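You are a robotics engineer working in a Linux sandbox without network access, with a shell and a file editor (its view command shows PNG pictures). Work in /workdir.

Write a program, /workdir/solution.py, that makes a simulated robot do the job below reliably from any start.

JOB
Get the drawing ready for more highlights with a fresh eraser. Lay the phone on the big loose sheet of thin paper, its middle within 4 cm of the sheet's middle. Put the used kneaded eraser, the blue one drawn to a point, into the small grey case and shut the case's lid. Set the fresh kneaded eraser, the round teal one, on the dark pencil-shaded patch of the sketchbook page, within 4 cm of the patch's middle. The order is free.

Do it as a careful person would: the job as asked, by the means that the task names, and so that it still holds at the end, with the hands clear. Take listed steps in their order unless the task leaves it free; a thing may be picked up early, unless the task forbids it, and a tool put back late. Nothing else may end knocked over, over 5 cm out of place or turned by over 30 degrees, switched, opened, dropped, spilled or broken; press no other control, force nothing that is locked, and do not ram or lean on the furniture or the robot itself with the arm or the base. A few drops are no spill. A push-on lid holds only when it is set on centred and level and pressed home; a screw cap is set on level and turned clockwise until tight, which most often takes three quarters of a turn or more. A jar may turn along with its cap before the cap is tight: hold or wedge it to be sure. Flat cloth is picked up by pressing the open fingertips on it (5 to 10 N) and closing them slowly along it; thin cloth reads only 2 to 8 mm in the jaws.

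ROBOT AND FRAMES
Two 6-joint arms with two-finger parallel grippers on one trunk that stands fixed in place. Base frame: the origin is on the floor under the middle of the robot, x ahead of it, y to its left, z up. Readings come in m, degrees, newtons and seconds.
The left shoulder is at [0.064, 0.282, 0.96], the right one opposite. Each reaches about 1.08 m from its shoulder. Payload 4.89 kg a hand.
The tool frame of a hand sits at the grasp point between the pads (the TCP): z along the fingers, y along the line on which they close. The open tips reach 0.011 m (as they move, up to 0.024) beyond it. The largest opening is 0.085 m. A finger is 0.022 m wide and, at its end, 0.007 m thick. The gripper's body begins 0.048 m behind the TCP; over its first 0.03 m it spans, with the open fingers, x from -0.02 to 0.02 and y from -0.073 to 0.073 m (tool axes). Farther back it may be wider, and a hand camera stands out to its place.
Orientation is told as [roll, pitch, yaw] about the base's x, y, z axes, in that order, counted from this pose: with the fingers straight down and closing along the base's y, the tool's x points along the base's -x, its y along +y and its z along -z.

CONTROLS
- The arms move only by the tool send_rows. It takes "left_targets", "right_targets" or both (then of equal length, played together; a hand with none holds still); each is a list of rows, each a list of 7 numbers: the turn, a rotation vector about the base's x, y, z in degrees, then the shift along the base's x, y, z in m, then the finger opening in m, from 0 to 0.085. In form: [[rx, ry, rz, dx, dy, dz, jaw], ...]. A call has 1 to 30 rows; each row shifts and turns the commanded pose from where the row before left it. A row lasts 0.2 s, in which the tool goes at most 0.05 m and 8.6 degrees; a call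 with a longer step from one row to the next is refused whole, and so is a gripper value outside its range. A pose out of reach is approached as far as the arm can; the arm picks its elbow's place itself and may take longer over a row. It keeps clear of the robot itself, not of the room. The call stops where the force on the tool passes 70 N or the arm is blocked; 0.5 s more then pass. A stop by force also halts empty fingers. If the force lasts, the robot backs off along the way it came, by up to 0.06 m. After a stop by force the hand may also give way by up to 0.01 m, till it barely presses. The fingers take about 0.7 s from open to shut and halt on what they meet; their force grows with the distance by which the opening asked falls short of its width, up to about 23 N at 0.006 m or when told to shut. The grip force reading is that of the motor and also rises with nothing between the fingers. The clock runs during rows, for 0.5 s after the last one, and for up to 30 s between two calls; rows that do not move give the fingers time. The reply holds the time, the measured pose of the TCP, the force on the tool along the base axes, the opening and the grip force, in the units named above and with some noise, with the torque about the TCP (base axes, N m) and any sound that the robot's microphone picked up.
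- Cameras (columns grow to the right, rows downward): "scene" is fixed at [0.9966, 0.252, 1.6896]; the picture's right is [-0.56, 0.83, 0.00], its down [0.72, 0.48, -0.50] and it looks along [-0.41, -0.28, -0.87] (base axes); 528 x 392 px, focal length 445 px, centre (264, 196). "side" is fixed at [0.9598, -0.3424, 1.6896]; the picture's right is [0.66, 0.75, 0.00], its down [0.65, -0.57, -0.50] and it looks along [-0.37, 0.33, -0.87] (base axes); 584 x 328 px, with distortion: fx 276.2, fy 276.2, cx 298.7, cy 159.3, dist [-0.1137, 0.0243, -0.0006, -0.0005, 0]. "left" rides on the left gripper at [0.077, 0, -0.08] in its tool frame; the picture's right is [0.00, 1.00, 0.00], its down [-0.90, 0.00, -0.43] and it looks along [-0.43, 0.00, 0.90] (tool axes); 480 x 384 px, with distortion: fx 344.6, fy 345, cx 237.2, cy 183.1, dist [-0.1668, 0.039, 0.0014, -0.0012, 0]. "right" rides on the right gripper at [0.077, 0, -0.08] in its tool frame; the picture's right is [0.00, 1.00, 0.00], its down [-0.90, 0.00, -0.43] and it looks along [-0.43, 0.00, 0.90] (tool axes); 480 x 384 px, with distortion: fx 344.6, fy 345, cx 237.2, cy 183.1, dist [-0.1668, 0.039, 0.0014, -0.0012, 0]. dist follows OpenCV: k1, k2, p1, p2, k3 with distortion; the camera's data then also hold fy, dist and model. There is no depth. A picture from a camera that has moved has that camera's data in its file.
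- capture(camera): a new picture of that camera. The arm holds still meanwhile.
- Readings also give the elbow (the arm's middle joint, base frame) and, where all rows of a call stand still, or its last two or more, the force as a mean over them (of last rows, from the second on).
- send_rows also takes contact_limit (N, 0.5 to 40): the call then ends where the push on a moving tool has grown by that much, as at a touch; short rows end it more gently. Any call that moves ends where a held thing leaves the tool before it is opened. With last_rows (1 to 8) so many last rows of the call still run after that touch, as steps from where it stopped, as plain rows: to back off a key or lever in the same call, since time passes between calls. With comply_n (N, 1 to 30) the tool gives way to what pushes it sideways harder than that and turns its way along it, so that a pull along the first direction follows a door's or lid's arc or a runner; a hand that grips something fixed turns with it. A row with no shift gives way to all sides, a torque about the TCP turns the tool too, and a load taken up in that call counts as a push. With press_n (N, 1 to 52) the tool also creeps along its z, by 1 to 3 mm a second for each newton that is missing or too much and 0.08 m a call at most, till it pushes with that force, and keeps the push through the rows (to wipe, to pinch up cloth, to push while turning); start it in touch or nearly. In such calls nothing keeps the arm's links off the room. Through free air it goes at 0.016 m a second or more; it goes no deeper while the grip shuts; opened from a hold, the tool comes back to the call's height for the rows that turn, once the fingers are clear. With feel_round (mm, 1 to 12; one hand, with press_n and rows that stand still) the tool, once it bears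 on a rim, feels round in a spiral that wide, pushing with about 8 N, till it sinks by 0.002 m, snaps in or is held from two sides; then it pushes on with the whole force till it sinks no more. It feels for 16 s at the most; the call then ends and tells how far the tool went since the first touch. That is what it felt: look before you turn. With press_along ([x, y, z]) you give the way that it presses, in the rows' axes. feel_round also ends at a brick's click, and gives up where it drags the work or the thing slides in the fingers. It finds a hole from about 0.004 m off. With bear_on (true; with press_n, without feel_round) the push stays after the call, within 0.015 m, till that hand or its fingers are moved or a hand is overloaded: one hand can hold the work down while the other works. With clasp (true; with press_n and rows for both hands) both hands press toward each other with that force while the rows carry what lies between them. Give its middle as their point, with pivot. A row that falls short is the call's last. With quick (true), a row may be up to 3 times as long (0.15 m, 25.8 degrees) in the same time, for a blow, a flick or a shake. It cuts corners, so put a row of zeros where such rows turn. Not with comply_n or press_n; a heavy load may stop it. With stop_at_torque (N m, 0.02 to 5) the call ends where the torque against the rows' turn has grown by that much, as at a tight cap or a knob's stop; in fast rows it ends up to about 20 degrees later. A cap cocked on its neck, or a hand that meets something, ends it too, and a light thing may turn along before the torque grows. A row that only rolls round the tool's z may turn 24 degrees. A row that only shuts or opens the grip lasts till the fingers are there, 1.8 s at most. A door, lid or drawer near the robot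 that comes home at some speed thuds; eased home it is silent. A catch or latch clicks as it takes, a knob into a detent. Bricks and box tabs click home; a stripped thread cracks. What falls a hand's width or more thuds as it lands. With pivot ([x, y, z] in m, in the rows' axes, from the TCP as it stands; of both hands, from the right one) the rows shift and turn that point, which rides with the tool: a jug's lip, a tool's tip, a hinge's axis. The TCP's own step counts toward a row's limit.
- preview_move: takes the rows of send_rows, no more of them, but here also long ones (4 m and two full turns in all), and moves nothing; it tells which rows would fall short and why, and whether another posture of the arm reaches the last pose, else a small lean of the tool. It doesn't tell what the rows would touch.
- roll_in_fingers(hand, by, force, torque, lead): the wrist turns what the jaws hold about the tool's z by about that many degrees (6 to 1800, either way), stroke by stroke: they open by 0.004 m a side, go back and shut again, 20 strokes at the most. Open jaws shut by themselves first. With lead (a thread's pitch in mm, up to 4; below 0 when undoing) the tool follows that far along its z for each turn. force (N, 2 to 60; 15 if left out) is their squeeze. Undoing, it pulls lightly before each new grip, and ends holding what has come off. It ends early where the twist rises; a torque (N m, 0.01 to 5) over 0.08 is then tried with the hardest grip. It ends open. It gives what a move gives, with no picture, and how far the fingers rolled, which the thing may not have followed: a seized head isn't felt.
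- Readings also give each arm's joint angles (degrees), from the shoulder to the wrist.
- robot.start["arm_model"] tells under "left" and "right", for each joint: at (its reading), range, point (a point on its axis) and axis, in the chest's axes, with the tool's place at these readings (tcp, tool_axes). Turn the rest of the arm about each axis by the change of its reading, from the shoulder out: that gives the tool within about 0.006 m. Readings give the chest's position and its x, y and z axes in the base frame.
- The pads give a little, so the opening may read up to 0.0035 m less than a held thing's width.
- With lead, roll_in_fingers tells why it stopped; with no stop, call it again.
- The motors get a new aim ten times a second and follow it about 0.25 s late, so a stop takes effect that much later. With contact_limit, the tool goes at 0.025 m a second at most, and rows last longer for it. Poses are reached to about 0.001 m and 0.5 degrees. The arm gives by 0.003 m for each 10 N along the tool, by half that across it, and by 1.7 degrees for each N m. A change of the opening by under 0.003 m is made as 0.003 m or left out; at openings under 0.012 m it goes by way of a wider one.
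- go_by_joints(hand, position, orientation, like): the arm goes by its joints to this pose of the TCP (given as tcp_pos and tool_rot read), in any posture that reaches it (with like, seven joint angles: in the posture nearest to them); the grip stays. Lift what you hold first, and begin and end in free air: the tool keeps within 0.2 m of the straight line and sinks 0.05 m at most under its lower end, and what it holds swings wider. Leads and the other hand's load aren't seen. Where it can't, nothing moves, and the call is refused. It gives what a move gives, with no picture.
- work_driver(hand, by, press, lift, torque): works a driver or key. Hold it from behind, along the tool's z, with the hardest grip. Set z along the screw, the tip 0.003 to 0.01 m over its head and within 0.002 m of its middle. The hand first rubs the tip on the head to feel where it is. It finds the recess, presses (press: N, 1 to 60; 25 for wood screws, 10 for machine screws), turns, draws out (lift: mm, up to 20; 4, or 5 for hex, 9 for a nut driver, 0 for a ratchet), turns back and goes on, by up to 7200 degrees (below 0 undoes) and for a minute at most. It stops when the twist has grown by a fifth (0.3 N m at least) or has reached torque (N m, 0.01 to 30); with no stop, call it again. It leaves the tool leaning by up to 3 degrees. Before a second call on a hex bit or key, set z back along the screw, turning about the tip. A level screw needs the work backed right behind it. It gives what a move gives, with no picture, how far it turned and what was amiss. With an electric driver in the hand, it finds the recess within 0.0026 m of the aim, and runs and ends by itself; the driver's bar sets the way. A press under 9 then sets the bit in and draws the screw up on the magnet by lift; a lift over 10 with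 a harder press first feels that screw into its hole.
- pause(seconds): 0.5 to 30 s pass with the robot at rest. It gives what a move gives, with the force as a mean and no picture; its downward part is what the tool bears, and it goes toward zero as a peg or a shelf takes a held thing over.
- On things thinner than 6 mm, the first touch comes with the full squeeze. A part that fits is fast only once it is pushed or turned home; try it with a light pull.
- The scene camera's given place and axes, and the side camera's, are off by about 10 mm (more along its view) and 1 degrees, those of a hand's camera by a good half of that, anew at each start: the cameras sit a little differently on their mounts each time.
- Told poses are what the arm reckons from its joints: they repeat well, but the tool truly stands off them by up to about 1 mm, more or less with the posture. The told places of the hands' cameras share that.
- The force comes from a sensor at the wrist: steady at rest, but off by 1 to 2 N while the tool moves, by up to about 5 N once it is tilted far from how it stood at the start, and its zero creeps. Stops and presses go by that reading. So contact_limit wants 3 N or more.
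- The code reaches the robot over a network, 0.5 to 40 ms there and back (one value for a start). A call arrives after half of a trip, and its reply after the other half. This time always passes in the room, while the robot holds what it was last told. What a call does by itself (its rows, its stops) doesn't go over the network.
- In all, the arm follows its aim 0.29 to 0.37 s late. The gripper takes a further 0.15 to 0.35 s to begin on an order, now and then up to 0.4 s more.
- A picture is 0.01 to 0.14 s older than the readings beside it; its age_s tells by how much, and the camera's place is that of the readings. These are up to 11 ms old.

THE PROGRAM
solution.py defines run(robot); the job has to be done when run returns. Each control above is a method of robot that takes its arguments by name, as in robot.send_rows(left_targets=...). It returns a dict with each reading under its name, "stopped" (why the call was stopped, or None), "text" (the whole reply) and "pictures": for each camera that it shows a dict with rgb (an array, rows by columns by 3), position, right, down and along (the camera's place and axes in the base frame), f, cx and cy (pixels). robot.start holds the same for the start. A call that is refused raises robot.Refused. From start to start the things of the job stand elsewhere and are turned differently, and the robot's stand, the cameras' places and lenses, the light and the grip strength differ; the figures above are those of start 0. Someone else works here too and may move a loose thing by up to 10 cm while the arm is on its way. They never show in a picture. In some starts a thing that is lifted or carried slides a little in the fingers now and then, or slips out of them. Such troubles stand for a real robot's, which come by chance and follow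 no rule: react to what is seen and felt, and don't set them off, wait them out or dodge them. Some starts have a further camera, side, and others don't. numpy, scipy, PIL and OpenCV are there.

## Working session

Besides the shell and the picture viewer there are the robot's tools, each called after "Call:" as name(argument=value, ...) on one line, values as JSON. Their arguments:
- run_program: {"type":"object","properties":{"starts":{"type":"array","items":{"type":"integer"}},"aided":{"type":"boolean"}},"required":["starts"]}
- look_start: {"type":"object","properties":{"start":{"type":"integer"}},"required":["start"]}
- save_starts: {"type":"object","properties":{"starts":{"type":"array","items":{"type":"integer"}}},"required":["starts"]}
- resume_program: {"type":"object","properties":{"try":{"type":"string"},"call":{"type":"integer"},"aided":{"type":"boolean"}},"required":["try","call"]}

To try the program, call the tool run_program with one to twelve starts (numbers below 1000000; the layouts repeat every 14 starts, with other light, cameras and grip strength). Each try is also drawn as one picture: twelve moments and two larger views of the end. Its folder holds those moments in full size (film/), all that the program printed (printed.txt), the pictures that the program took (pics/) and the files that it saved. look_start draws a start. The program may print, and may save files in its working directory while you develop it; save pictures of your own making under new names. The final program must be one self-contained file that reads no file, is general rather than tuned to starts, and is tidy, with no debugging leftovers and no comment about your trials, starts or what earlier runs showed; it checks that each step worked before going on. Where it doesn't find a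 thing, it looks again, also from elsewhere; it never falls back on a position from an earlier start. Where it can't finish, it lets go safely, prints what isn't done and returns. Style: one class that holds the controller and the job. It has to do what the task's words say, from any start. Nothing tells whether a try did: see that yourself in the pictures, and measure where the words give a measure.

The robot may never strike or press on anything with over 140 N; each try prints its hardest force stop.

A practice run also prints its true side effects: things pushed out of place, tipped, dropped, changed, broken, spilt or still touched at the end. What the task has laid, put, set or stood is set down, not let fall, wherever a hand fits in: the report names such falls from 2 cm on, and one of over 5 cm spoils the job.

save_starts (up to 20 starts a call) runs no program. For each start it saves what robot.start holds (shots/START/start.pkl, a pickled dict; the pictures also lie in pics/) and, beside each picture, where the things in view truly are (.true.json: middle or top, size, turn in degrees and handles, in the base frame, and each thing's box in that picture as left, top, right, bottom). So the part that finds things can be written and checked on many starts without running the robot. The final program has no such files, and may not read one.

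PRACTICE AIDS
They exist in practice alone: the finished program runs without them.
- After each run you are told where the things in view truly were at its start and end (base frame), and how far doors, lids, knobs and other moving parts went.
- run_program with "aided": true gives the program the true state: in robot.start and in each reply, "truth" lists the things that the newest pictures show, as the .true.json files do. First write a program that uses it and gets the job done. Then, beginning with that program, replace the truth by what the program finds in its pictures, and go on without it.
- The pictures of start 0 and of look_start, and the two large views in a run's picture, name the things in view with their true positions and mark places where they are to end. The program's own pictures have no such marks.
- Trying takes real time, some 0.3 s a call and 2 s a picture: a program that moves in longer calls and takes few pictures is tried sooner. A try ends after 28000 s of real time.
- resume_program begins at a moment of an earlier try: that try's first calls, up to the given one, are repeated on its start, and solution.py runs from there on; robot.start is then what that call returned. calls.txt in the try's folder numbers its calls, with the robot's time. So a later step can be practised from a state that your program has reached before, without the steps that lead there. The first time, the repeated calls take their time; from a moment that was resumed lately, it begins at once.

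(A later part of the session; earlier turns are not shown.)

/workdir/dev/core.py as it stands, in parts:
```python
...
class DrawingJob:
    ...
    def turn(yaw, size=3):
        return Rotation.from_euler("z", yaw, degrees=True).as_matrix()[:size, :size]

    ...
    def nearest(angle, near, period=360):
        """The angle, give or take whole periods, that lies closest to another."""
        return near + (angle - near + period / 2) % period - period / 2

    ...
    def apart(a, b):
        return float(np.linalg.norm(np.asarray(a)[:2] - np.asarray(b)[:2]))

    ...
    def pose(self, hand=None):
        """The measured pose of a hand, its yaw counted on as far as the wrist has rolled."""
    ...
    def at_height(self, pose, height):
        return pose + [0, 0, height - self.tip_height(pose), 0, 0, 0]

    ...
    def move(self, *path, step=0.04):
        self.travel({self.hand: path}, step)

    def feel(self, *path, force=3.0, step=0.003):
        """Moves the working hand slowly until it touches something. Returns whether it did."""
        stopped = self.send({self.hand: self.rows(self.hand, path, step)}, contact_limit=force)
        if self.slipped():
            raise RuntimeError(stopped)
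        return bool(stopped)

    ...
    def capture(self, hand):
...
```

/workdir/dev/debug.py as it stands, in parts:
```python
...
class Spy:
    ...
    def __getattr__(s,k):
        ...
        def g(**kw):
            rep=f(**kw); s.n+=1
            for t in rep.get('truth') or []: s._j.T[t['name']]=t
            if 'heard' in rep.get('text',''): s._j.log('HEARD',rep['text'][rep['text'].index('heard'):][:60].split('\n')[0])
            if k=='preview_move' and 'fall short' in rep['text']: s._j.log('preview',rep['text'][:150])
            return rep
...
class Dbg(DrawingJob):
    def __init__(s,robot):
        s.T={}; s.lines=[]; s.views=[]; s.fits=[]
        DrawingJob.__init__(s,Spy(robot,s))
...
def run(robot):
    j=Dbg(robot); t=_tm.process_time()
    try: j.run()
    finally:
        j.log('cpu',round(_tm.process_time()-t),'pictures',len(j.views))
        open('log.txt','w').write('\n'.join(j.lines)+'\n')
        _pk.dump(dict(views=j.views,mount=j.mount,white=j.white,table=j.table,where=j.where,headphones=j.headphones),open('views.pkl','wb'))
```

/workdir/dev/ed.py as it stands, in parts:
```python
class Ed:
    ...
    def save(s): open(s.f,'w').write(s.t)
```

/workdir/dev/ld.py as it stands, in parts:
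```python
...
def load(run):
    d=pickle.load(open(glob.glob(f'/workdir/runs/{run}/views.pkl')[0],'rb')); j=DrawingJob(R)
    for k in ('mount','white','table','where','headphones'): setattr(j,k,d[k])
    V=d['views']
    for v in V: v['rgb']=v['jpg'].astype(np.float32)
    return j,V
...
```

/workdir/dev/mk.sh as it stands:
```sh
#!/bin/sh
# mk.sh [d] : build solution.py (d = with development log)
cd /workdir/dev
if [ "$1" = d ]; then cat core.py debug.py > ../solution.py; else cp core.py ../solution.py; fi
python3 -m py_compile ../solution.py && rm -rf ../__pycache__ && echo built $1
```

View /workdir/dev/a.png

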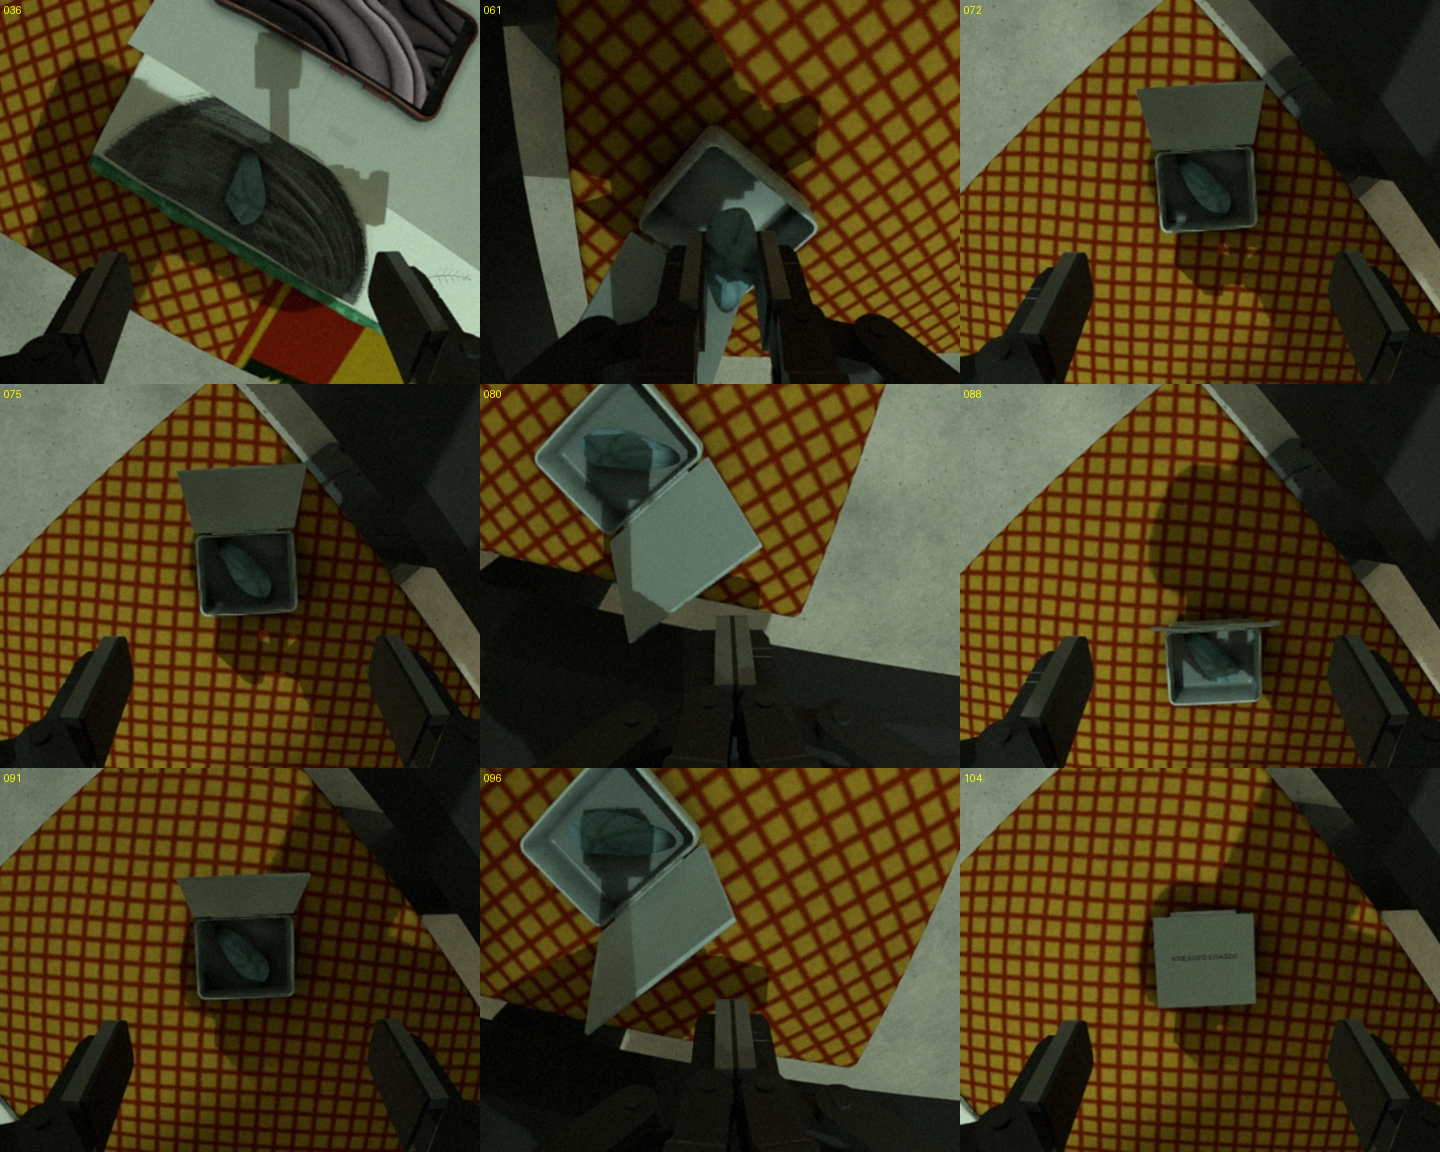

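```bash
cd /workdir/dev; ls -t *.py | head -12; for f in p3.py; do echo "--- $f"; cat $f | head -60; done; cat ../runs/026_start303/solution.py | tail -40; cat ../runs/023_start300/solution.py | tail -40; cat ed.py; cat lg.py
```

```text
gr.py
core.py
e1.py
debug.py
fake.py
t_h.py
moves.py
t_7.py
lg.py
t_6.py
t_5.py
t_4.py
--- p3.py
from p2 import *
from mont import *
class Q3(Q):
    def key_side(self,view,pose):
        along=np.r_[np.linspace(0.009,0.015,4),np.linspace(0.033,0.047,8)]
        gapx=np.r_[np.linspace(0.020,0.028,4)]
        out=[]
        for sign in (1,-1):
            def dark(xs):
                pts=np.array([[(sign*x,-sign*y,PAPER+0.006) for y in np.linspace(0.036,0.044,33)] for x in xs])
                l=np.exp(self.sample(view['light'],self.project(view,pts@self.turn(pose[2]).T+[pose[0],pose[1],self.table])))
                return np.mean(1-l/l[:,-3:].mean(1,keepdims=True))*8
            out.append(dark(along)-dark(np.r_[gapx,0.0,0.003,0.052,0.055]))
        return out
    def pale(self,view,pose):
        out=[]
        for sign in (1,-1):
            pts=np.array([[(sign*x,sign*y,PAPER+0.012) for y in np.linspace(0.023,0.032,5)] for x in np.linspace(-0.064,-0.035,10)])
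            out.append(np.mean(self.sample(view['light'],self.project(view,pts@self.turn(pose[2]).T+[pose[0],pose[1],self.table]))))
        return out
    def putty(self,view):
        self.layers(view)
        c=np.log(cv2.GaussianBlur(view['colour'],(0,0),0.6)); green=c[...,1]-c[...,0]; blue=c[...,2]-c[...,1]
        tint=green-0.35*blue
        mask=(tint>0.165)&(tint<0.62)&(green>0.13)&(blue>-0.12-0.35*np.minimum(tint,0.45))&(blue<0.2)&(c[...,1]>-2.0)
        return cv2.morphologyEx(mask.astype(np.uint8),cv2.MORPH_OPEN,np.ones((3,3),np.uint8)),tint,blue
    def blobs(self,view,height):
        mask,tint,blue=self.putty(view); found=[]
        for contour in cv2.findContours(mask*(view['free']>0),cv2.RETR_EXTERNAL,cv2.CHAIN_APPROX_NONE)[0]:
            if len(contour)<16: continue
            inside=cv2.drawContours(np.zeros_like(mask),[contour],0,1,-1)>0
            outline=self.on_plane(view,contour[:,0],height)[:,:2]
            hull=cv2.convexHull((outline*1000).astype(np.float32)); m=cv2.moments(hull)
            if m['m00']<100: continue
            spread,axes=np.linalg.eigh(np.array([[m['mu20'],m['mu11']],[m['mu11'],m['mu02']]])/m['m00'])
            found.append(dict(centre=np.array([m['m10'],m['m01']])/m['m00']/1000,size=4*np.sqrt(spread[::-1])/1000,axis=axes[:,1],
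                tint=float(np.median(tint[inside])),blue=float(np.median(blue[inside])),fill=cv2.contourArea(contour)/cv2.contourArea(cv2.convexHull(contour)),outline=hull[:,0]/1000,contour=contour,light=float(np.median(view['light'][inside]))))
        return found
def data3(s):
    p,V,T=data2(s); p.__class__=Q3; return p,V,T
if __name__=='__main__':
    ims=[];L=[]
    for s in (0,6,9,13,21,24):
        p,V,T=data3(s); line=''
        for name in ('phone','case'):
            for v in [v for v in V if v['tag']==name]:
                t=truth(T,name); pose,q,vis=p.locate(name,[v],t[:2]+[0.03,0.02],0.12)
                line+=f"\n  {name} {err(pose,t,name)} q {q:.2f} vis {vis:.2f} {p.dbg_all}"
                if name=='phone':
                    if abs((pose[2]-t[2]+180)%360-180)>90: pose[2]+=180
                    line+=f" keys {np.round(p.key_side(v,pose),2)} pale {np.round(p.pale(v,pose),2)}"
        print(s,line)
import numpy as np
def run(robot):
    z=[0]*6
    H='left'
    def go(rows): return robot.send_rows(**{H+'_targets':rows})
    def rd(r): return f"{r[H+'_width']*1000:.1f}/{r[H+'_grasp_force']}"+('!' if r['stopped'] else '')
    def series(js,via):
        for j in js:
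            if via: go([z+[j+0.005]])
            a=go([z+[j]]); b=robot.pause(seconds=1.5); c=robot.pause(seconds=0.5)
            print(f"{j*1000:.1f}: {rd(a)} {rd(b)} {rd(c)}",end=' | ')
        print()
    series(np.arange(0.027,0.0175,-0.001),True)
    go([z+[0.055]]); go([[0,0,7.5,0,0,0,0.055]]*12)
    series(np.arange(0.038,0.019,-0.0015),True)
    go([z+[0.055]]); go([[0,0,-7.5,0,0,0,0.055]]*12)
    series(np.arange(0.036,0.016,-0.002),True)
    go([z+[0.055]]); go([[0,0,0,0,0,0.02,0.055]]*2)
import numpy as np
def show(r,robot,tag):
    c=robot.capture(camera="right")
    t=[x for x in c.get('truth') or [] if x['name'].startswith('pointed')]
    rel=(np.array(t[0]['centre'])-np.array(r['right_tcp_pos']))*1000 if t else None
    print(tag,round(r['time_s'],1),r['right_width'],r['right_grasp_force'],None if rel is None else rel.round(1),r['right_ft_force'],(r['stopped'] or '')[:20])
def run(robot):
    z=[0]*6
    j=0.015
    r=robot.send_rows(right_targets=[z+[j]]*4); show(r,robot,'grip')
    for k in range(8):
        r=robot.send_rows(right_targets=[[0,0,0,0,0,0.001 if k<3 else 0.007,j]]); show(r,robot,'up%d'%k)
    for k in range(2):
        r=robot.send_rows(right_targets=[z+[j]]*4); show(r,robot,'still%d'%k)
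class Ed:
    def __init__(s,f='core.py'): s.f=f; s.t=open(f).read()
    def __call__(s,a,b):
        assert s.t.count(a)==1,(s.t.count(a),a)
        s.t=s.t.replace(a,b)
    def between(s,a,b,new):
        assert s.t.count(a)==1,(s.t.count(a),a); i=s.t.index(a); k=s.t.index(b,i+1)
        s.t=s.t[:i]+new+s.t[k:]
    def save(s): open(s.f,'w').write(s.t)
import sys,glob,re
pat=sys.argv[2] if len(sys.argv)>2 else 'TROUBLE|HEARD|feel|held|way|grip|cpu'
for f in sorted(glob.glob(f'/workdir/runs/{sys.argv[1]}/log.txt')):
    print('##',f.split('/')[-2])
    for l in open(f):
        if re.search(pat,l): print(l.rstrip()[:int(sys.argv[3]) if len(sys.argv)>3 else 170])
```

```bash
cd /workdir; python3 - <<'E'
import json
d=json.load(open('shots/9/pics/000_scene.true.json'))
for t in d:
    if 'case' in t['name']: print(t)
E
cd dev; python3 lg.py '02[47]*' 'feel|detect case|HEARD' 150 | head -80
```

```text
## 024_start108
  33.0 #25 detect case r 4 [0.457 0.222][185 120]   q [0.94 0.51 0.46]
  40.4 #28 detect case r 1 [0.455 0.223][186 120]   q [1.00 0.50 0.41]
  51.4 #35 feel True tips 6.0 lean [0 0] yaw -68
  71.0 #49 feel True tips 3.4 lean [-0 0] yaw -48
  82.8 #56 detect case r 1 [0.456 0.223][186 120]   q [1.00 0.54 0.41]
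  84.5 #59 detect case r 1 [0.456 0.223][186 120]   q [1.00 0.52 0.40]
  92.0 #62 feel False tips 62.3 lean [0 0] yaw -84
  97.3 #64 feel False tips 33.6 lean [-0 -0] yaw -84
  97.3 #65 HEARD heard: thud
 101.0 #65 feel True tips 28.4 lean [-0 -0] yaw -84
 108.0 #69 detect case r 1 [0.456 0.224][186 -0]   q [1.00 1.00 1.00]
 121.1 #80 feel True tips 6.9 lean [0 0] yaw -1
 132.2 #87 feel True tips 6.9 lean [0 -0] yaw -1
 159.8 #110 feel True tips 1.5 lean [-0 -0] yaw -16
 182.1 #123 feel True tips 8.0 lean [-0 -0] yaw -45
 201.0 #133 detect case r 1 [0.456 0.224][186 -0]   q [1.00 1.00 1.00]
## 024_start210
  31.6 #25 detect case r 4 [0.413 0.099][2 121]   q [1.00 0.50 0.33]
  37.9 #28 detect case r 1 [0.413 0.099][1 118]   q [1.00 0.36 0.33]
  48.7 #35 feel True tips 5.7 lean [-0 -0] yaw -63
  70.6 #50 feel True tips 3.4 lean [0 -0] yaw 55
  79.8 #57 detect case r 1 [0.412 0.099][1 118]   q [1.00 0.43 0.37]
  81.2 #60 detect case r 1 [0.412 0.099][1 118]   q [1.00 0.44 0.37]
  85.5 #63 feel False tips 62.3 lean [0 0] yaw 91
  90.8 #65 feel False tips 34.0 lean [-0 -0] yaw 91
  94.8 #66 feel True tips 28.4 lean [-0 -0] yaw 91
  98.6 #70 detect case r 1 [0.413 0.099][1 -2]   q [1.00 1.00 0.98]
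 110.7 #80 feel True tips 6.9 lean [-0 -0] yaw 3
 124.6 #93 feel True tips 6.6 lean [-0 0] yaw 3
 134.9 #100 feel True tips 16.1 lean [0 0] yaw 3
 161.3 #119 feel True tips 1.5 lean [0 -0] yaw -17
 178.7 #129 feel True tips 8.2 lean [-0 -0] yaw -53
 189.0 #139 detect case l 1 [0.413 0.099][362 -1]   q [1.00 1.00 0.98]
## 024_start300
  32.6 #25 detect case r 4 [0.250 -0.071][43 118]   q [0.89 0.43 0.38]
  39.0 #28 detect case r 1 [0.250 -0.072][43 119]   q [0.89 0.36 0.28]
  48.1 #35 feel True tips 6.0 lean [-0 0] yaw 21
  66.4 #49 feel True tips 2.9 lean [-0 0] yaw 94
  76.2 #56 detect case r 1 [0.250 -0.072][43 119]   q [0.89 0.38 0.35]
  77.8 #59 detect case r 1 [0.250 -0.072][43 119]   q [0.89 0.37 0.36]
  83.2 #62 feel False tips 61.2 lean [-0 -0] yaw 133
  88.8 #64 feel False tips 35.0 lean [0 -0] yaw 133
  88.8 #65 HEARD heard: thud
  92.9 #65 feel True tips 28.1 lean [0 -0] yaw 133
  97.9 #69 detect case r 1 [0.250 -0.072][403 -1]   q [1.00 1.00 0.97]
 111.6 #79 feel True tips 6.7 lean [0 0] yaw 87
 122.7 #86 feel True tips 6.5 lean [-0 0] yaw 86
 148.8 #104 feel True tips 1.5 lean [0 0] yaw -17
 164.7 #114 feel True tips 8.1 lean [0 0] yaw -41
 175.3 #123 detect case l 1 [0.250 -0.072][43 -1]   q [1.00 1.00 1.00]
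## 024_start301
  32.0 #25 detect case r 4 [0.352 0.110][201 121]   q [0.96 0.66 0.43]
  38.5 #28 detect case r 1 [0.352 0.109][201 120]   q [1.00 0.37 0.33]
  49.4 #35 feel True tips 6.1 lean [0 -0] yaw -68
  68.6 #49 feel True tips 4.1 lean [0 0] yaw -33
  79.7 #56 detect case r 1 [0.352 0.109][201 120]   q [1.00 0.53 0.36]
  81.3 #59 detect case r 1 [0.352 0.109][201 120]   q [0.99 0.54 0.35]
  88.1 #62 feel False tips 62.5 lean [-0 -0] yaw -69
  93.6 #64 feel False tips 34.9 lean [0 0] yaw -69
  93.6 #65 HEARD heard: thud
  97.6 #65 feel True tips 28.8 lean [0 0] yaw -69
 104.2 #69 detect case r 1 [0.352 0.110][201 -0]   q [1.00 1.00 1.00]
 117.3 #80 feel True tips 7.3 lean [-0 -0] yaw -1
 128.6 #87 feel True tips 6.5 lean [-0 -0] yaw -2
 155.8 #110 feel True tips 1.2 lean [0 0] yaw -16
 173.2 #121 feel True tips 6.6 lean [-4 -4] yaw -45
 191.9 #131 detect case r 1 [0.352 0.110][201 -1]   q [1.00 1.00 1.00]
## 024_start302
  31.6 #25 detect case r 4 [0.477 0.096][176 125]   q [0.96 0.44 0.41]
  37.8 #28 detect case r 1 [0.477 0.095][177 120]   q [1.00 0.35 0.15]
  48.5 #35 feel True tips 5.7 lean [0 0] yaw -68
  66.9 #49 feel True tips 3.4 lean [0 0] yaw -55
  78.4 #56 detect case r 1 [0.477 0.095][177 120]   q [1.00 0.45 0.36]
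  79.9 #59 detect case r 1 [0.477 0.095][177 120]   q [1.00 0.47 0.38]
  87.2 #62 feel False tips 62.2 lean [0 0] yaw -93
  92.7 #64 feel False tips 34.1 lean [-0 0] yaw -93
  92.7 #65 HEARD heard: thud
  96.5 #65 feel True tips 28.3 lean [-0 0] yaw -93
 103.4 #69 detect case r 1 [0.477 0.095][537 -0]   q [1.00 1.00 1.00]Traceback (most recent call last):
  File "<stdin>", line 4, in <module>
TypeError: string indices must be integers, not 'str'
```

```bash
cd /workdir; cp solution.py dev/final_028.py; cat > solution.py <<'E'
import numpy as np
def show(r,robot,tag):
    c=robot.capture(camera="right")
    T={x['name']:x for x in c.get('truth') or []}
    k=T.get('eraser case'); l=T.get('eraser case lid')
    print(tag,np.round(r['right_tcp_pos'],4),r['right_ft_force'],k and (k['centre'],k.get('yaw')),l and {a:l[a] for a in l if a not in('name','box','boxes')},(r['stopped'] or '')[:20])
def run(robot):
    d=np.array([0.602,0.799,0])
    show(robot.start,robot,'start')
    for k in range(12):
        r=robot.send_rows(right_targets=[[0,0,0,*(d*0.005),0.0]],contact_limit=4.0); show(r,robot,k)
E
```

```text
(no output)
```

Call:
resume_program(try="028_start401", call=67, aided=true)

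```text
start 401: the program ran to its end; ended at 114 s after 25 calls; force stops 0; side effects: none; picture: runs/029_start401/film.png
truly, at the start (base frame, m): mobile phone middle [0.649, -0.034, 0.771], turned -91.0 degrees; sketchbook middle [0.764, -0.051, 0.763], turned -91.0 degrees; pointed kneaded eraser middle [0.645, -0.166, 0.772]; eraser case middle [0.281, -0.158, 0.773], turned 143.0 degrees; eraser case lid middle [0.256, -0.192, 0.812], turned to 120.0 degrees (shut 0.0, open 120.0); round kneaded eraser middle [0.846, 0.229, 0.769]; headphones power key middle [0.652, 0.261, 0.831], slid to -0.0 (shut 0.0, open 0.001); plain ear cup middle [0.58, 0.249, 0.801], turned to 0.0 degrees (shut 0.0, open 95.0); keyed ear cup middle [0.672, 0.271, 0.8], turned to 0.0 degrees (shut 0.0, open 95.0); folding headphones middle [0.618, 0.262, 0.784], turned -90.0 degrees; white eraser chip middle [0.616, 0.202, 0.762], turned -90.0 degrees; clear wrapper middle [0.852, 0.233, 0.761], its own corners [[0.836, 0.252, 0.76], [0.827, 0.214, 0.76], [0.869, 0.215, 0.761], [0.873, 0.256, 0.762]], 100% lying open; thin paper sheet middle [0.76, 0.005, 0.765], its own corners [[0.554, 0.159, 0.764], [0.535, -0.118, 0.765], [0.972, -0.149, 0.765], [0.964, 0.13, 0.765]], 100% lying open; plain wooden pencil middle [0.889, 0.174, 0.763], turned 175.0 degrees; phone volume key middle [0.688, -0.073, 0.771], slid to -0.0 (shut 0.0, open 0.001)
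truly, at the end (base frame, m): mobile phone middle [0.649, -0.034, 0.771], turned -91.0 degrees; sketchbook middle [0.764, -0.051, 0.763], turned -91.0 degrees; pointed kneaded eraser middle [0.282, -0.157, 0.769]; eraser case middle [0.281, -0.158, 0.773], turned 143.0 degrees; eraser case lid middle [0.271, -0.171, 0.815], turned to 69.9 degrees (shut 0.0, open 120.0); round kneaded eraser middle [0.846, 0.229, 0.769]; folding headphones middle [0.618, 0.262, 0.784], turned -90.0 degrees; plain ear cup middle [0.58, 0.249, 0.801], turned to 0.0 degrees (shut 0.0, open 95.0); headphones power key middle [0.652, 0.261, 0.831], slid to -0.0 (shut 0.0, open 0.001); keyed ear cup middle [0.672, 0.271, 0.8], turned to 0.0 degrees (shut 0.0, open 95.0)
truly, parts that move: eraser case lid turns from 0 (shut) to 120 (open) degrees: 120 at the start, 69.9 to 120 on the way, 69.9 at the end; headphones power key slides from 0 (shut) to 1 (open) mm: -0 at the start, -0 to -0 on the way, -0 at the end; plain ear cup turns from 0 (shut) to 95 (open) degrees: 0 at the start, 0 to 0 on the way, 0 at the end; keyed ear cup turns from 0 (shut) to 95 (open) degrees: 0 at the start, 0 to 0 on the way, 0 at the end; phone volume key slides from 0 (shut) to 1 (open) mm: -0 at the start, -0 to -0 on the way, -0 at the end
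vot': [0.265, -0.18, 0.787], 'now': 114.3, 'shut_open': [0.0, 120.0]} 
3 [ 0.2455 -0.2052  0.8586] [0.1, -0.6, 0.9] ([0.281, -0.158, 0.773], 143.0) {'centre': [0.259, -0.187, 0.815], 'handles': [[0.254, -0.194, 0.841]], 'moves': 'turns', 'axis': [0.8, -0.6, 0.0], 'pivot': [0.265, -0.18, 0.787], 'now': 108.9, 'shut_open': [0.0, 120.0]} 
4 [ 0.2467 -0.2038  0.8587] [0.0, 0.1, -0.1] ([0.281, -0.158, 0.773], 143.0) {'centre': [0.26, -0.186, 0.815], 'handles': [[0.256, -0.192, 0.842]], 'moves': 'turns', 'axis': [0.8, -0.59, 0.0], 'pivot': [0.265, -0.18, 0.787], 'now': 105.5, 'shut_open': [0.0, 120.0]} stopped in row 1 (ri
5 [ 0.2503 -0.2     0.8582] [-0.4, 0.2, 0.1] ([0.281, -0.158, 0.773], 143.0) {'centre': [0.262, -0.184, 0.816], 'handles': [[0.259, -0.188, 0.843]], 'moves': 'turns', 'axis': [0.8, -0.59, 0.0], 'pivot': [0.265, -0.18, 0.787], 'now': 100.9, 'shut_open': [0.0, 120.0]} 
6 [ 0.2526 -0.1963  0.8583] [-0.1, 0.1, -0.2] ([0.281, -0.158, 0.773], 143.0) {'centre': [0.263, -0.182, 0.816], 'handles': [[0.261, -0.185, 0.844]], 'moves': 'turns', 'axis': [0.8, -0.59, 0.0], 'pivot': [0.265, -0.18, 0.787], 'now': 96.3, 'shut_open': [0.0, 120.0]} 
7 [ 0.2558 -0.1917  0.858 ] [0.0, 0.0, 0.0] ([0.281, -0.158, 0.773], 143.0) {'centre': [0.265, -0.18, 0.816], 'handles': [[0.265, -0.18, 0.844]], 'moves': 'turns', 'axis': [0.8, -0.59, 0.0], 'pivot': [0.265, -0.179, 0.787], 'now': 90.7, 'shut_open': [0.0, 120.0]} 
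8 [ 0.2593 -0.1885  0.8583] [-0.5, 0.1, -0.1] ([0.281, -0.158, 0.773], 143.0) {'centre': [0.266, -0.178, 0.816], 'handles': [[0.267, -0.176, 0.844]], 'moves': 'turns', 'axis': [0.8, -0.59, 0.0], 'pivot': [0.265, -0.179, 0.787], 'now': 86.1, 'shut_open': [0.0, 120.0]} 
9 [ 0.2619 -0.1837  0.8583] [-0.3, 0.2, 0.0] ([0.281, -0.158, 0.773], 143.0) {'centre': [0.268, -0.176, 0.816], 'handles': [[0.271, -0.172, 0.843]], 'moves': 'turns', 'axis': [0.8, -0.59, 0.0], 'pivot': [0.265, -0.179, 0.787], 'now': 80.4, 'shut_open': [0.0, 120.0]} 
10 [ 0.2651 -0.1801  0.8581] [-0.5, 0.0, 0.1] ([0.281, -0.158, 0.773], 143.0) {'centre': [0.27, -0.174, 0.815], 'handles': [[0.274, -0.168, 0.842]], 'moves': 'turns', 'axis': [0.8, -0.59, 0.0], 'pivot': [0.265, -0.179, 0.787], 'now': 75.1, 'shut_open': [0.0, 120.0]} 
11 [ 0.268  -0.1762  0.8582] [-0.2, 0.1, -0.2] ([0.281, -0.158, 0.773], 143.0) {'centre': [0.271, -0.171, 0.815], 'handles': [[0.277, -0.164, 0.84]], 'moves': 'turns', 'axis': [0.8, -0.59, 0.0], 'pivot': [0.265, -0.179, 0.787], 'now': 69.9, 'shut_open': [0.0, 120.0]}
```

```bash
cd /workdir/dev; python3 - <<'E'
import pickle,numpy as np
s=pickle.load(open('../shots/9/start.pkl','rb'))
print({h:{k:np.round(s['arm_model'][h][k],4).tolist() for k in ('point','axis')} for h in ('left','right')})
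open('arm.txt','w').write(repr({h:{k:np.round(s['arm_model'][h][k],4).tolist() for k in ('point','axis')} for h in ('left','right')}))
E
cat > lidtest.py <<'E'


# ======== development only: repeated lid pushes ========
class T(DrawingJob):
    def truth(s):
        c=s.robot.capture(camera=s.hand); T={x['name']:x for x in c.get('truth') or []}
        if 'eraser case' not in T or 'eraser case lid' not in T:
            c=s.robot.capture(camera='scene'); T.update({x['name']:x for x in c.get('truth') or []})
        k=T['eraser case']; return np.r_[k['centre'][:2],k['yaw'],T['eraser case lid']['now']]
    def pts(s,case,yaw,pairs,side=0.0):
        return [s.at_height(np.r_[case[:2]+s.turn(case[2],2)@[side,b],0,0,0,yaw],h) for b,h in pairs]
    def trial(s,askew,pairs,dz,side,tag):
        case=s.case; yaw=s.nearest(case[2]+90+askew,s.pose()[5])
        pairs=[(b,h+dz) for b,h in pairs]
        p=s.pts(case,yaw,[(0.08,0.092)]+pairs,side)
        s.move(p[0],p[1],step=0.02)
        s.feel(*p[2:],force=6.0,step=0.005)
        s.move(s.at_height(s.pose(),0.095),step=0.02)
        new=s.truth()
        s.out.append(f"{tag}{dz*1000:+.0f}:{s.apart(new,case)*1000:.0f}mm/{new[3]:.0f}")
        s.case=case=new
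        edge=0.027-0.0585*np.cos(np.radians(case[3]))
        p=s.pts(case,yaw,[(edge-0.022,0.095),(edge-0.022,0.068),(0.014,0.075),(0.036,0.069),(0.03,0.095)])
        s.move(*p[:2],step=0.02); s.move(*p[2:4],step=0.004); s.move(p[4],step=0.02)
        s.case=s.truth()
        s.out[-1]+=f"(re {s.apart(s.case,case)*1000:.0f}/{s.case[3]:.0f})"
def run(robot):
    class R:
        start={**robot.start,'arm_model':ARM}; Refused=robot.Refused
        def __getattr__(s,k): return getattr(robot,k)
    j=T(R()); j.hand=HAND; j.jaw[HAND]=0.0; j.out=[]; j.jaw['left' if HAND=='right' else 'right']=0.085
    j.case=j.truth(); askew=j.nearest(j.pose()[5]-j.case[2]-90,0); print('askew',round(askew))
    j.move(j.at_height(j.pose(),0.095),step=0.02)
    try:
        for a in TRIALS: j.trial(askew+a[0],*a[1:])
    finally:
        open('out.txt','w').write('\n'.join(j.out)); print(' '.join(j.out))
E
cat > mkl.sh <<'E'
#!/bin/sh
cd /workdir/dev; { cat core.py; echo "ARM=$(cat arm.txt)"; cat lidtest.py; cat trials.py; } > ../solution.py; python3 -m py_compile ../solution.py && rm -rf ../__pycache__ && echo ok
E
chmod +x mkl.sh
cat > trials.py <<'E'
HAND='right'
OLD=[(0.08,0.062),(0.03,0.062)]
TRIALS=[(0,OLD,dz,0.0,'o') for dz in (0,0.001,-0.001,0.002,-0.002,0.003,-0.003,0,0.0005,-0.0005,0.0015,-0.0015)]
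E
./mkl.sh
```

```text
{'left': {'point': [[0.06, 0.42, 0.0], [0.0149, 0.2896, 0.0], [0.0149, 0.2896, 0.0], [0.1355, 0.3865, 0.4169], [0.4966, 0.2615, 0.3296], [0.4551, 0.1415, 0.3296], [0.5497, 0.1086, 0.2297]], 'axis': [[0.0, 0.0, -1.0], [0.3271, 0.945, 0.0], [0.0, 0.0, 0.0], [0.3271, 0.945, 0.0], [-0.3271, -0.945, 0.0], [0.945, -0.3271, 0.0014], [-0.001, 0.0013, 1.0]]}, 'right': {'point': [[0.06, -0.42, 0.0], [0.0808, -0.2836, 0.0], [0.0808, -0.2836, 0.0], [0.1054, -0.4198, 0.4226], [0.4847, -0.4777, 0.3422], [0.5038, -0.3521, 0.3422], [0.6028, -0.3674, 0.2424]], 'axis': [[0.0, 0.0, 1.0], [0.1507, 0.9886, 0.0], [0.0, 0.0, 0.0], [0.1507, 0.9886, 0.0], [-0.1507, -0.9886, 0.0], [-0.9886, 0.1507, -0.002], [0.0016, -0.0027, -1.0]]}}
ok
```

Call:
resume_program(try="028_start401", call=67, aided=true)

```text
start 401: the program ran to its end; ended at 270 s after 98 calls; force stops 0; side effects: none; picture: runs/030_start401/film.png
truly, at the start (base frame, m): mobile phone middle [0.649, -0.034, 0.771], turned -91.0 degrees; sketchbook middle [0.764, -0.051, 0.763], turned -91.0 degrees; pointed kneaded eraser middle [0.645, -0.166, 0.772]; eraser case middle [0.281, -0.158, 0.773], turned 143.0 degrees; eraser case lid middle [0.256, -0.192, 0.812], turned to 120.0 degrees (shut 0.0, open 120.0); round kneaded eraser middle [0.846, 0.229, 0.769]; headphones power key middle [0.652, 0.261, 0.831], slid to -0.0 (shut 0.0, open 0.001); plain ear cup middle [0.58, 0.249, 0.801], turned to 0.0 degrees (shut 0.0, open 95.0); keyed ear cup middle [0.672, 0.271, 0.8], turned to 0.0 degrees (shut 0.0, open 95.0); folding headphones middle [0.618, 0.262, 0.784], turned -90.0 degrees; white eraser chip middle [0.616, 0.202, 0.762], turned -90.0 degrees; clear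 wrapper middle [0.852, 0.233, 0.761], its own corners [[0.836, 0.252, 0.76], [0.827, 0.214, 0.76], [0.869, 0.215, 0.761], [0.873, 0.256, 0.762]], 100% lying open; thin paper sheet middle [0.76, 0.005, 0.765], its own corners [[0.554, 0.159, 0.764], [0.535, -0.118, 0.765], [0.972, -0.149, 0.765], [0.964, 0.13, 0.765]], 100% lying open; plain wooden pencil middle [0.889, 0.174, 0.763], turned 175.0 degrees; phone volume key middle [0.688, -0.073, 0.771], slid to -0.0 (shut 0.0, open 0.001)
truly, at the end (base frame, m): mobile phone middle [0.649, -0.034, 0.771], turned -91.0 degrees; sketchbook middle [0.764, -0.051, 0.763], turned -91.0 degrees; pointed kneaded eraser middle [0.285, -0.154, 0.769]; eraser case middle [0.284, -0.154, 0.773], turned 142.0 degrees; eraser case lid middle [0.259, -0.185, 0.813], turned to 115.7 degrees (shut 0.0, open 120.0); round kneaded eraser middle [0.846, 0.229, 0.769]; folding headphones middle [0.618, 0.262, 0.784], turned -90.0 degrees; plain ear cup middle [0.58, 0.249, 0.801], turned to 0.0 degrees (shut 0.0, open 95.0); keyed ear cup middle [0.672, 0.271, 0.8], turned to 0.0 degrees (shut 0.0, open 95.0)
truly, parts that move: eraser case lid turns from 0 (shut) to 120 (open) degrees: 120 at the start, 71.8 to 120 on the way, 115.7 at the end; headphones power key slides from 0 (shut) to 1 (open) mm: -0 at the start, -0 to -0 on the way, -0 at the end; plain ear cup turns from 0 (shut) to 95 (open) degrees: 0 at the start, 0 to 0 on the way, 0 at the end; keyed ear cup turns from 0 (shut) to 95 (open) degrees: 0 at the start, 0 to 0 on the way, 0 at the end; phone volume key slides from 0 (shut) to 1 (open) mm: -0 at the start, -0 to -0 on the way, -0 at the end
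askew -39
o+0:1mm/76(re 0/116) o+1:0mm/75(re 0/115) o-1:0mm/75(re 0/116) o+2:0mm/76(re 0/116) o-2:1mm/74(re 0/116) o+3:1mm/74(re 0/116) o-3:0mm/73(re 0/116) o+0:1mm/74(re 0/116) o+0:0mm/74(re 0/117) o-0:0mm/73(re 0/117) o+2:1mm/74(re 0/117) o-2:0mm/72(re 0/116)
```

```bash
cd /workdir/dev; python3 - <<'E'
from ed import Ed
rep=Ed('debug.py')
rep("""            rep=f(**kw); s.n+=1
""","""            rep=f(**kw); s.n+=1; s._j.calls.append((k,kw,{a:rep[a] for a in rep if a!='pictures'}))
""")
rep("s.T={}; s.lines=[];","s.calls=[]; s.T={}; s.lines=[];")
rep("_pk.dump(dict(views=j.views,","_pk.dump(dict(calls=j.calls,views=j.views,")
rep.save()
E
./mk.sh d; cd ../runs; for r in 028_start406 028_start411; do echo $r; cat $r/calls.txt | awk '{printf "%s:%s:%s ",$1,$2,substr($4,1,4)}'; echo; ls $r/pics | grep png | tr '\n' ' '; echo; done
```

```text
built d
028_start406
1:2.6:send 2:2.7:capt 3:2.8:capt 4:4.4:send 5:4.4:capt 6:4.5:capt 7:6.9:send 8:7.0:capt 9:7.0:capt 10:9.4:send 11:9.5:capt 12:9.5:capt 13:14.3:send 14:14.4:capt 15:14.4:capt 16:17.1:send 17:17.1:capt 18:17.1:capt 19:26.0:send 20:26.1:capt 21:26.1:capt 22:28.5:send 23:28.6:capt 24:28.6:capt 25:31.6:send 26:34.8:prev 27:38.0:send 28:38.0:capt 29:38.3:prev 30:43.1:send 31:43.1:capt 32:43.2:prev 33:45.4:send 34:45.5:capt 35:49.0:send 36:50.2:send 37:50.3:capt 38:52.1:send 39:54.1:send 40:56.2:paus 41:57.2:paus 42:58.2:paus 43:60.3:send 44:60.3:capt 45:60.4:prev 46:67.0:send 47:68.4:send 48:68.5:capt 49:68.6:prev 50:70.4:send 51:70.4:capt 52:74.4:send 53:75.6:send 54:77.4:send 55:80.3:send 56:81.9:send 57:81.9:prev 58:85.0:send 59:85.0:capt 60:85.2:prev 61:86.5:send 62:86.5:capt 63:86.8:prev 64:89.0:send 65:90.8:send 66:90.9:capt 67:96.3:send 68:100.2:send 69:102.0:send 70:102.0:prev 71:104.2:send 72:104.3:capt 73:105.0:prev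 74:108.0:send 75:108.0:capt 76:108.3:prev 77:110.5:send 78:110.5:capt 79:110.7:prev 80:112.9:send 81:112.9:capt 82:116.5:send 83:117.7:send 84:117.8:capt 85:119.6:send 86:121.0:send 87:122.8:send 88:124.2:send 89:125.8:send 90:125.9:prev 91:128.5:send 92:128.5:capt 93:128.8:prev 94:131.1:send 95:131.1:capt 96:131.3:prev 97:133.5:send 98:133.6:capt 99:137.1:send 100:138.3:send 101:138.4:capt 102:140.2:send 103:141.9:send 104:141.9:prev 105:145.3:send 106:147.9:send 107:149.7:send 108:152.1:send 109:153.8:send 110:153.8:prev 111:156.2:send 112:156.2:capt 113:160.3:send 114:160.4:prev 115:160.4:prev 116:165.4:send 117:165.5:capt 118:165.6:prev 119:165.7:prev 120:169.3:send 121:169.3:capt 122:169.4:prev 123:171.4:send 124:171.4:capt 125:175.3:send 126:176.5:send 127:176.5:capt 128:178.4:send 129:180.2:send 130:182.2:paus 131:183.3:paus 132:184.3:paus 133:185.7:send 134:187.5:send 135:189.6:paus 136:190.6:paus 137:191.6:paus 138:193.7:send 139:193.7:capt 140:193.8:prev 141:199.2:send 142:202.8:send 143:204.6:send 144:207.0:send 145:208.6:send 146:208.7:prev 147:208.7:prev 148:210.3:send 149:210.3:capt 150:210.5:prev 151:213.3:send 152:213.3:capt 153:214.2:prev 154:214.3:prev 155:216.9:send 156:216.9:capt 157:217.2:prev 158:217.3:prev 159:219.7:send 160:219.7:capt 161:224.8:send 
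000_left.png 000_right.png 000_scene.png 000_side.png 002_left.png 003_right.png 005_left.png 006_right.png 009_left.png 010_right.png 012_left.png 013_right.png 016_left.png 017_right.png 019_left.png 020_right.png 023_left.png 024_right.png 026_left.png 027_right.png 033_right.png 037_right.png 040_right.png 044_right.png 053_right.png 058_right.png 061_right.png 071_right.png 075_right.png 079_right.png 087_right.png 091_right.png 094_right.png 097_right.png 101_right.png 110_right.png 114_right.png 117_right.png 121_right.png 134_right.png 140_left.png 144_left.png 147_left.png 151_left.png 164_left.png 176_left.png 179_left.png 183_left.png 187_left.png 
028_start411
1:2.5:send 2:2.5:capt 3:2.6:capt 4:4.3:send 5:4.3:capt 6:4.4:capt 7:6.9:send 8:6.9:capt 9:7.0:capt 10:9.5:send 11:9.5:capt 12:9.5:capt 13:14.4:send 14:14.5:capt 15:14.5:capt 16:17.2:send 17:17.3:capt 18:17.3:capt 19:26.4:send 20:26.4:capt 21:26.5:capt 22:29.0:send 23:29.0:capt 24:29.1:capt 25:32.2:send 26:35.6:prev 27:39.2:send 28:39.3:capt 29:39.6:prev 30:44.5:send 31:44.5:capt 32:44.6:prev 33:46.9:send 34:46.9:capt 35:50.5:send 36:51.8:send 37:51.8:capt 38:53.7:send 39:55.6:send 40:57.6:paus 41:58.7:paus 42:59.7:paus 43:61.8:send 44:61.8:capt 45:61.9:prev 46:68.6:send 47:71.7:send 48:71.7:capt 49:71.9:prev 50:73.8:send 51:73.8:capt 52:77.8:send 53:78.7:send 54:80.6:send 55:83.5:send 56:85.2:send 57:85.2:prev 58:88.1:send 59:88.1:capt 60:88.4:prev 61:89.7:send 62:89.7:capt 63:90.0:prev 64:92.0:send 65:94.0:send 66:94.0:capt 67:99.5:send 68:103.6:send 69:105.3:send 70:105.4:prev 71:107.5:send 72:107.5:capt 73:108.3:prev 74:108.3:prev 75:111.8:send 76:111.8:capt 77:112.1:prev 78:114.2:send 79:114.2:capt 80:114.4:prev 81:116.7:send 82:116.7:capt 83:120.3:send 84:121.6:send 85:121.6:capt 86:123.5:send 87:125.2:send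 88:125.2:prev 89:127.5:send 90:129.9:send 91:131.6:send 92:133.8:send 93:135.5:send 94:135.6:prev 95:135.6:prev 96:138.1:send 97:138.1:capt 98:142.3:send 99:142.3:prev 100:142.3:prev 101:147.4:send 102:147.5:capt 103:147.6:prev 104:147.6:prev 105:151.1:send 106:151.2:capt 107:151.2:prev 108:153.3:send 109:153.4:capt 110:157.3:send 111:158.6:send 112:158.6:capt 113:160.5:send 114:162.4:send 115:164.5:paus 116:165.5:paus 117:166.5:paus 118:168.6:send 119:168.7:capt 120:168.7:prev 121:173.4:send 122:176.9:send 123:178.8:send 124:181.3:send 125:183.0:send 126:183.1:prev 127:183.1:prev 128:184.8:send 129:184.8:capt 130:185.0:prev 131:188.3:send 132:188.3:capt 133:189.1:prev 134:189.1:prev 135:192.4:send 136:192.5:capt 137:192.7:prev 138:192.7:prev 139:195.2:send 140:195.3:capt 141:200.4:send 
000_left.png 000_right.png 000_scene.png 000_side.png 002_left.png 003_right.png 005_left.png 006_right.png 009_left.png 010_right.png 012_left.png 013_right.png 016_left.png 017_right.png 019_left.png 020_right.png 023_left.png 024_right.png 026_left.png 027_right.png 033_right.png 037_right.png 040_right.png 044_right.png 053_right.png 058_right.png 062_right.png 072_right.png 075_right.png 080_right.png 088_right.png 093_right.png 096_right.png 099_right.png 103_right.png 117_right.png 123_left.png 127_left.png 130_left.png 134_left.png 142_left.png 153_left.png 157_left.png 161_left.png 165_left.png 
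```

Call:
run_program(starts=[401,406,411], aided=true)

```text
start 401: the program ran to its end; ended at 338 s after 196 calls; force stops 0; side effects: eraser case tipped; eraser case was pushed out of place; picture: runs/031_start401/film.png
truly, at the start (base frame, m): mobile phone middle [0.649, -0.034, 0.771], turned -91.0 degrees; sketchbook middle [0.764, -0.051, 0.763], turned -91.0 degrees; pointed kneaded eraser middle [0.645, -0.166, 0.772]; eraser case middle [0.281, -0.158, 0.773], turned 143.0 degrees; eraser case lid middle [0.256, -0.192, 0.812], turned to 120.0 degrees (shut 0.0, open 120.0); round kneaded eraser middle [0.846, 0.229, 0.769]; headphones power key middle [0.652, 0.261, 0.831], slid to -0.0 (shut 0.0, open 0.001); plain ear cup middle [0.58, 0.249, 0.801], turned to 0.0 degrees (shut 0.0, open 95.0); keyed ear cup middle [0.672, 0.271, 0.8], turned to 0.0 degrees (shut 0.0, open 95.0); folding headphones middle [0.618, 0.262, 0.784], turned -90.0 degrees; white eraser chip middle [0.616, 0.202, 0.762], turned -90.0 degrees; clear wrapper middle [0.852, 0.233, 0.761], its own corners [[0.836, 0.252, 0.76], [0.827, 0.214, 0.76], [0.869, 0.215, 0.761], [0.873, 0.256, 0.762]], 100% lying open; thin paper sheet middle [0.76, 0.005, 0.765], its own corners [[0.554, 0.159, 0.764], [0.535, -0.118, 0.765], [0.972, -0.149, 0.765], [0.964, 0.13, 0.765]], 100% lying open; plain wooden pencil middle [0.889, 0.174, 0.763], turned 175.0 degrees; phone volume key middle [0.688, -0.073, 0.771], slid to -0.0 (shut 0.0, open 0.001)
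truly, at the end (base frame, m): mobile phone middle [0.761, 0.006, 0.771], turned -91.0 degrees; sketchbook middle [0.764, -0.051, 0.763], turned -91.0 degrees; pointed kneaded eraser middle [0.298, -0.13, 0.775]; eraser case middle [0.302, -0.13, 0.789], turned 144.0 degrees; eraser case lid middle [0.271, -0.173, 0.765], turned to 118.8 degrees (shut 0.0, open 120.0); round kneaded eraser middle [0.65, -0.168, 0.774]; folding headphones middle [0.618, 0.262, 0.784], turned -90.0 degrees; plain ear cup middle [0.58, 0.249, 0.801], turned to 0.0 degrees (shut 0.0, open 95.0); keyed ear cup middle [0.672, 0.271, 0.8], turned to 0.0 degrees (shut 0.0, open 95.0)
truly, parts that move: eraser case lid turns from 0 (shut) to 120 (open) degrees: 120 at the start, 118.8 to 120 on the way, 118.8 at the end; headphones power key slides from 0 (shut) to 1 (open) mm: -0 at the start, -0 to -0 on the way, -0 at the end; plain ear cup turns from 0 (shut) to 95 (open) degrees: 0 at the start, 0 to 0 on the way, 0 at the end; keyed ear cup turns from 0 (shut) to 95 (open) degrees: 0 at the start, 0 to 0 on the way, 0 at the end; phone volume key slides from 0 (shut) to 1 (open) mm: -0 at the start, -0 to -0 on the way, -0 at the end; phone power key slides from 0 (shut) to 1 (open) mm: -0 at the start, -0 to -0 on the way, -0 at the end
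Not done: the case's lid is not shut.

start 406: the program ran to its end; ended at 226 s after 163 calls; force stops 0; side effects: none; picture: runs/031_start406/film.png
truly, at the start (base frame, m): mobile phone middle [0.563, -0.118, 0.771], turned -87.0 degrees; sketchbook middle [0.679, -0.126, 0.763], turned -86.0 degrees; pointed kneaded eraser middle [0.57, -0.249, 0.772]; eraser case middle [0.413, 0.1, 0.773], turned 1.0 degrees; eraser case lid middle [0.412, 0.142, 0.812], turned to 120.0 degrees (shut 0.0, open 120.0); round kneaded eraser middle [0.846, 0.178, 0.769]; plain ear cup middle [0.58, 0.199, 0.801], turned to 0.0 degrees (shut 0.0, open 95.0); headphones power key middle [0.652, 0.211, 0.831], slid to -0.0 (shut 0.0, open 0.001); folding headphones middle [0.618, 0.212, 0.784], turned -90.0 degrees; keyed ear cup middle [0.672, 0.22, 0.8], turned to 0.0 degrees (shut 0.0, open 95.0); phone volume key middle [0.605, -0.154, 0.771], slid to -0.0 (shut 0.0, open 0.001); phone power key middle [0.577, -0.155, 0.771], slid to -0.0 (shut 0.0, open 0.001); thin paper sheet middle [0.671, -0.07, 0.765], its own corners [[0.454, 0.067, 0.764], [0.457, -0.211, 0.765], [0.895, -0.206, 0.765], [0.864, 0.071, 0.765]], 100% lying open; clear wrapper middle [0.852, 0.183, 0.761], its own corners [[0.836, 0.202, 0.76], [0.827, 0.164, 0.76], [0.869, 0.165, 0.761], [0.874, 0.206, 0.762]], 100% lying open
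truly, at the end (base frame, m): mobile phone middle [0.671, -0.069, 0.771], turned -87.0 degrees; sketchbook middle [0.679, -0.126, 0.763], turned -86.0 degrees; pointed kneaded eraser middle [0.414, 0.101, 0.77]; eraser case middle [0.413, 0.1, 0.773], turned 2.0 degrees; eraser case lid middle [0.413, 0.097, 0.787], turned to -0.0 degrees (shut 0.0, open 120.0); round kneaded eraser middle [0.576, -0.251, 0.774]; folding headphones middle [0.618, 0.212, 0.784], turned -90.0 degrees; plain ear cup middle [0.58, 0.199, 0.801], turned to 0.0 degrees (shut 0.0, open 95.0)
truly, parts that move: eraser case lid turns from 0 (shut) to 120 (open) degrees: 120 at the start, -0 to 120 on the way, -0 at the end; plain ear cup turns from 0 (shut) to 95 (open) degrees: 0 at the start, 0 to 0 on the way, 0 at the end; headphones power key slides from 0 (shut) to 1 (open) mm: -0 at the start, -0 to -0 on the way, -0 at the end; keyed ear cup turns from 0 (shut) to 95 (open) degrees: 0 at the start, 0 to 0 on the way, 0 at the end; phone volume key slides from 0 (shut) to 1 (open) mm: -0 at the start, -0 to -0 on the way, -0 at the end; phone power key slides from 0 (shut) to 1 (open) mm: -0 at the start, -0 to -0 on the way, -0 at the end
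Setback: stopped in row 3 (right hand): the held thing left the tool; the commanded pose is now the measured one
Setback: stopped in row 8 (right hand): the held thing left the tool; the commanded pose is now the measured one
All done.

start 411: the program ran to its end; ended at 195 s after 140 calls; force stops 0; side effects: none; picture: runs/031_start411/film.png
truly, at the start (base frame, m): mobile phone middle [0.649, -0.084, 0.771], turned -91.0 degrees; sketchbook middle [0.764, -0.101, 0.763], turned -91.0 degrees; pointed kneaded eraser middle [0.645, -0.216, 0.772]; eraser case middle [0.363, 0.15, 0.773], turned -10.0 degrees; eraser case lid middle [0.37, 0.191, 0.812], turned to 120.0 degrees (shut 0.0, open 120.0); round kneaded eraser middle [0.846, 0.178, 0.769]; headphones power key middle [0.652, 0.211, 0.831], slid to -0.0 (shut 0.0, open 0.001); plain ear cup middle [0.58, 0.199, 0.801], turned to 0.0 degrees (shut 0.0, open 95.0); folding headphones middle [0.618, 0.212, 0.784], turned -90.0 degrees; keyed ear cup middle [0.672, 0.22, 0.8], turned to 0.0 degrees (shut 0.0, open 95.0); phone volume key middle [0.688, -0.124, 0.771], slid to -0.0 (shut 0.0, open 0.001); white eraser chip middle [0.616, 0.152, 0.762], turned -90.0 degrees; thin paper sheet middle [0.76, -0.045, 0.765], its own corners [[0.555, 0.108, 0.764], [0.535, -0.168, 0.765], [0.972, -0.199, 0.765], [0.964, 0.08, 0.765]], 100% lying open
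truly, at the end (base frame, m): mobile phone middle [0.761, -0.044, 0.771], turned -91.0 degrees; sketchbook middle [0.764, -0.101, 0.763], turned -91.0 degrees; pointed kneaded eraser middle [0.363, 0.15, 0.769]; eraser case middle [0.363, 0.149, 0.773], turned -10.0 degrees; eraser case lid middle [0.362, 0.147, 0.787], turned to -0.0 degrees (shut 0.0, open 120.0); round kneaded eraser middle [0.652, -0.218, 0.774]; folding headphones middle [0.618, 0.212, 0.784], turned -90.0 degrees; plain ear cup middle [0.58, 0.199, 0.801], turned to 0.0 degrees (shut 0.0, open 95.0)
truly, parts that move: eraser case lid turns from 0 (shut) to 120 (open) degrees: 120 at the start, -0 to 120 on the way, -0 at the end; headphones power key slides from 0 (shut) to 1 (open) mm: -0 at the start, -0 to -0 on the way, -0 at the end; plain ear cup turns from 0 (shut) to 95 (open) degrees: 0 at the start, 0 to 0 on the way, 0 at the end; keyed ear cup turns from 0 (shut) to 95 (open) degrees: 0 at the start, 0 to 0 on the way, 0 at the end; phone volume key slides from 0 (shut) to 1 (open) mm: -0 at the start, -0 to -0 on the way, -0 at the end; phone power key slides from 0 (shut) to 1 (open) mm: -0 at the start, -0 to -0 on the way, -0 at the end
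Setback: stopped in row 2 (right hand): the held thing left the tool; the commanded pose is now the measured one
All done.
```

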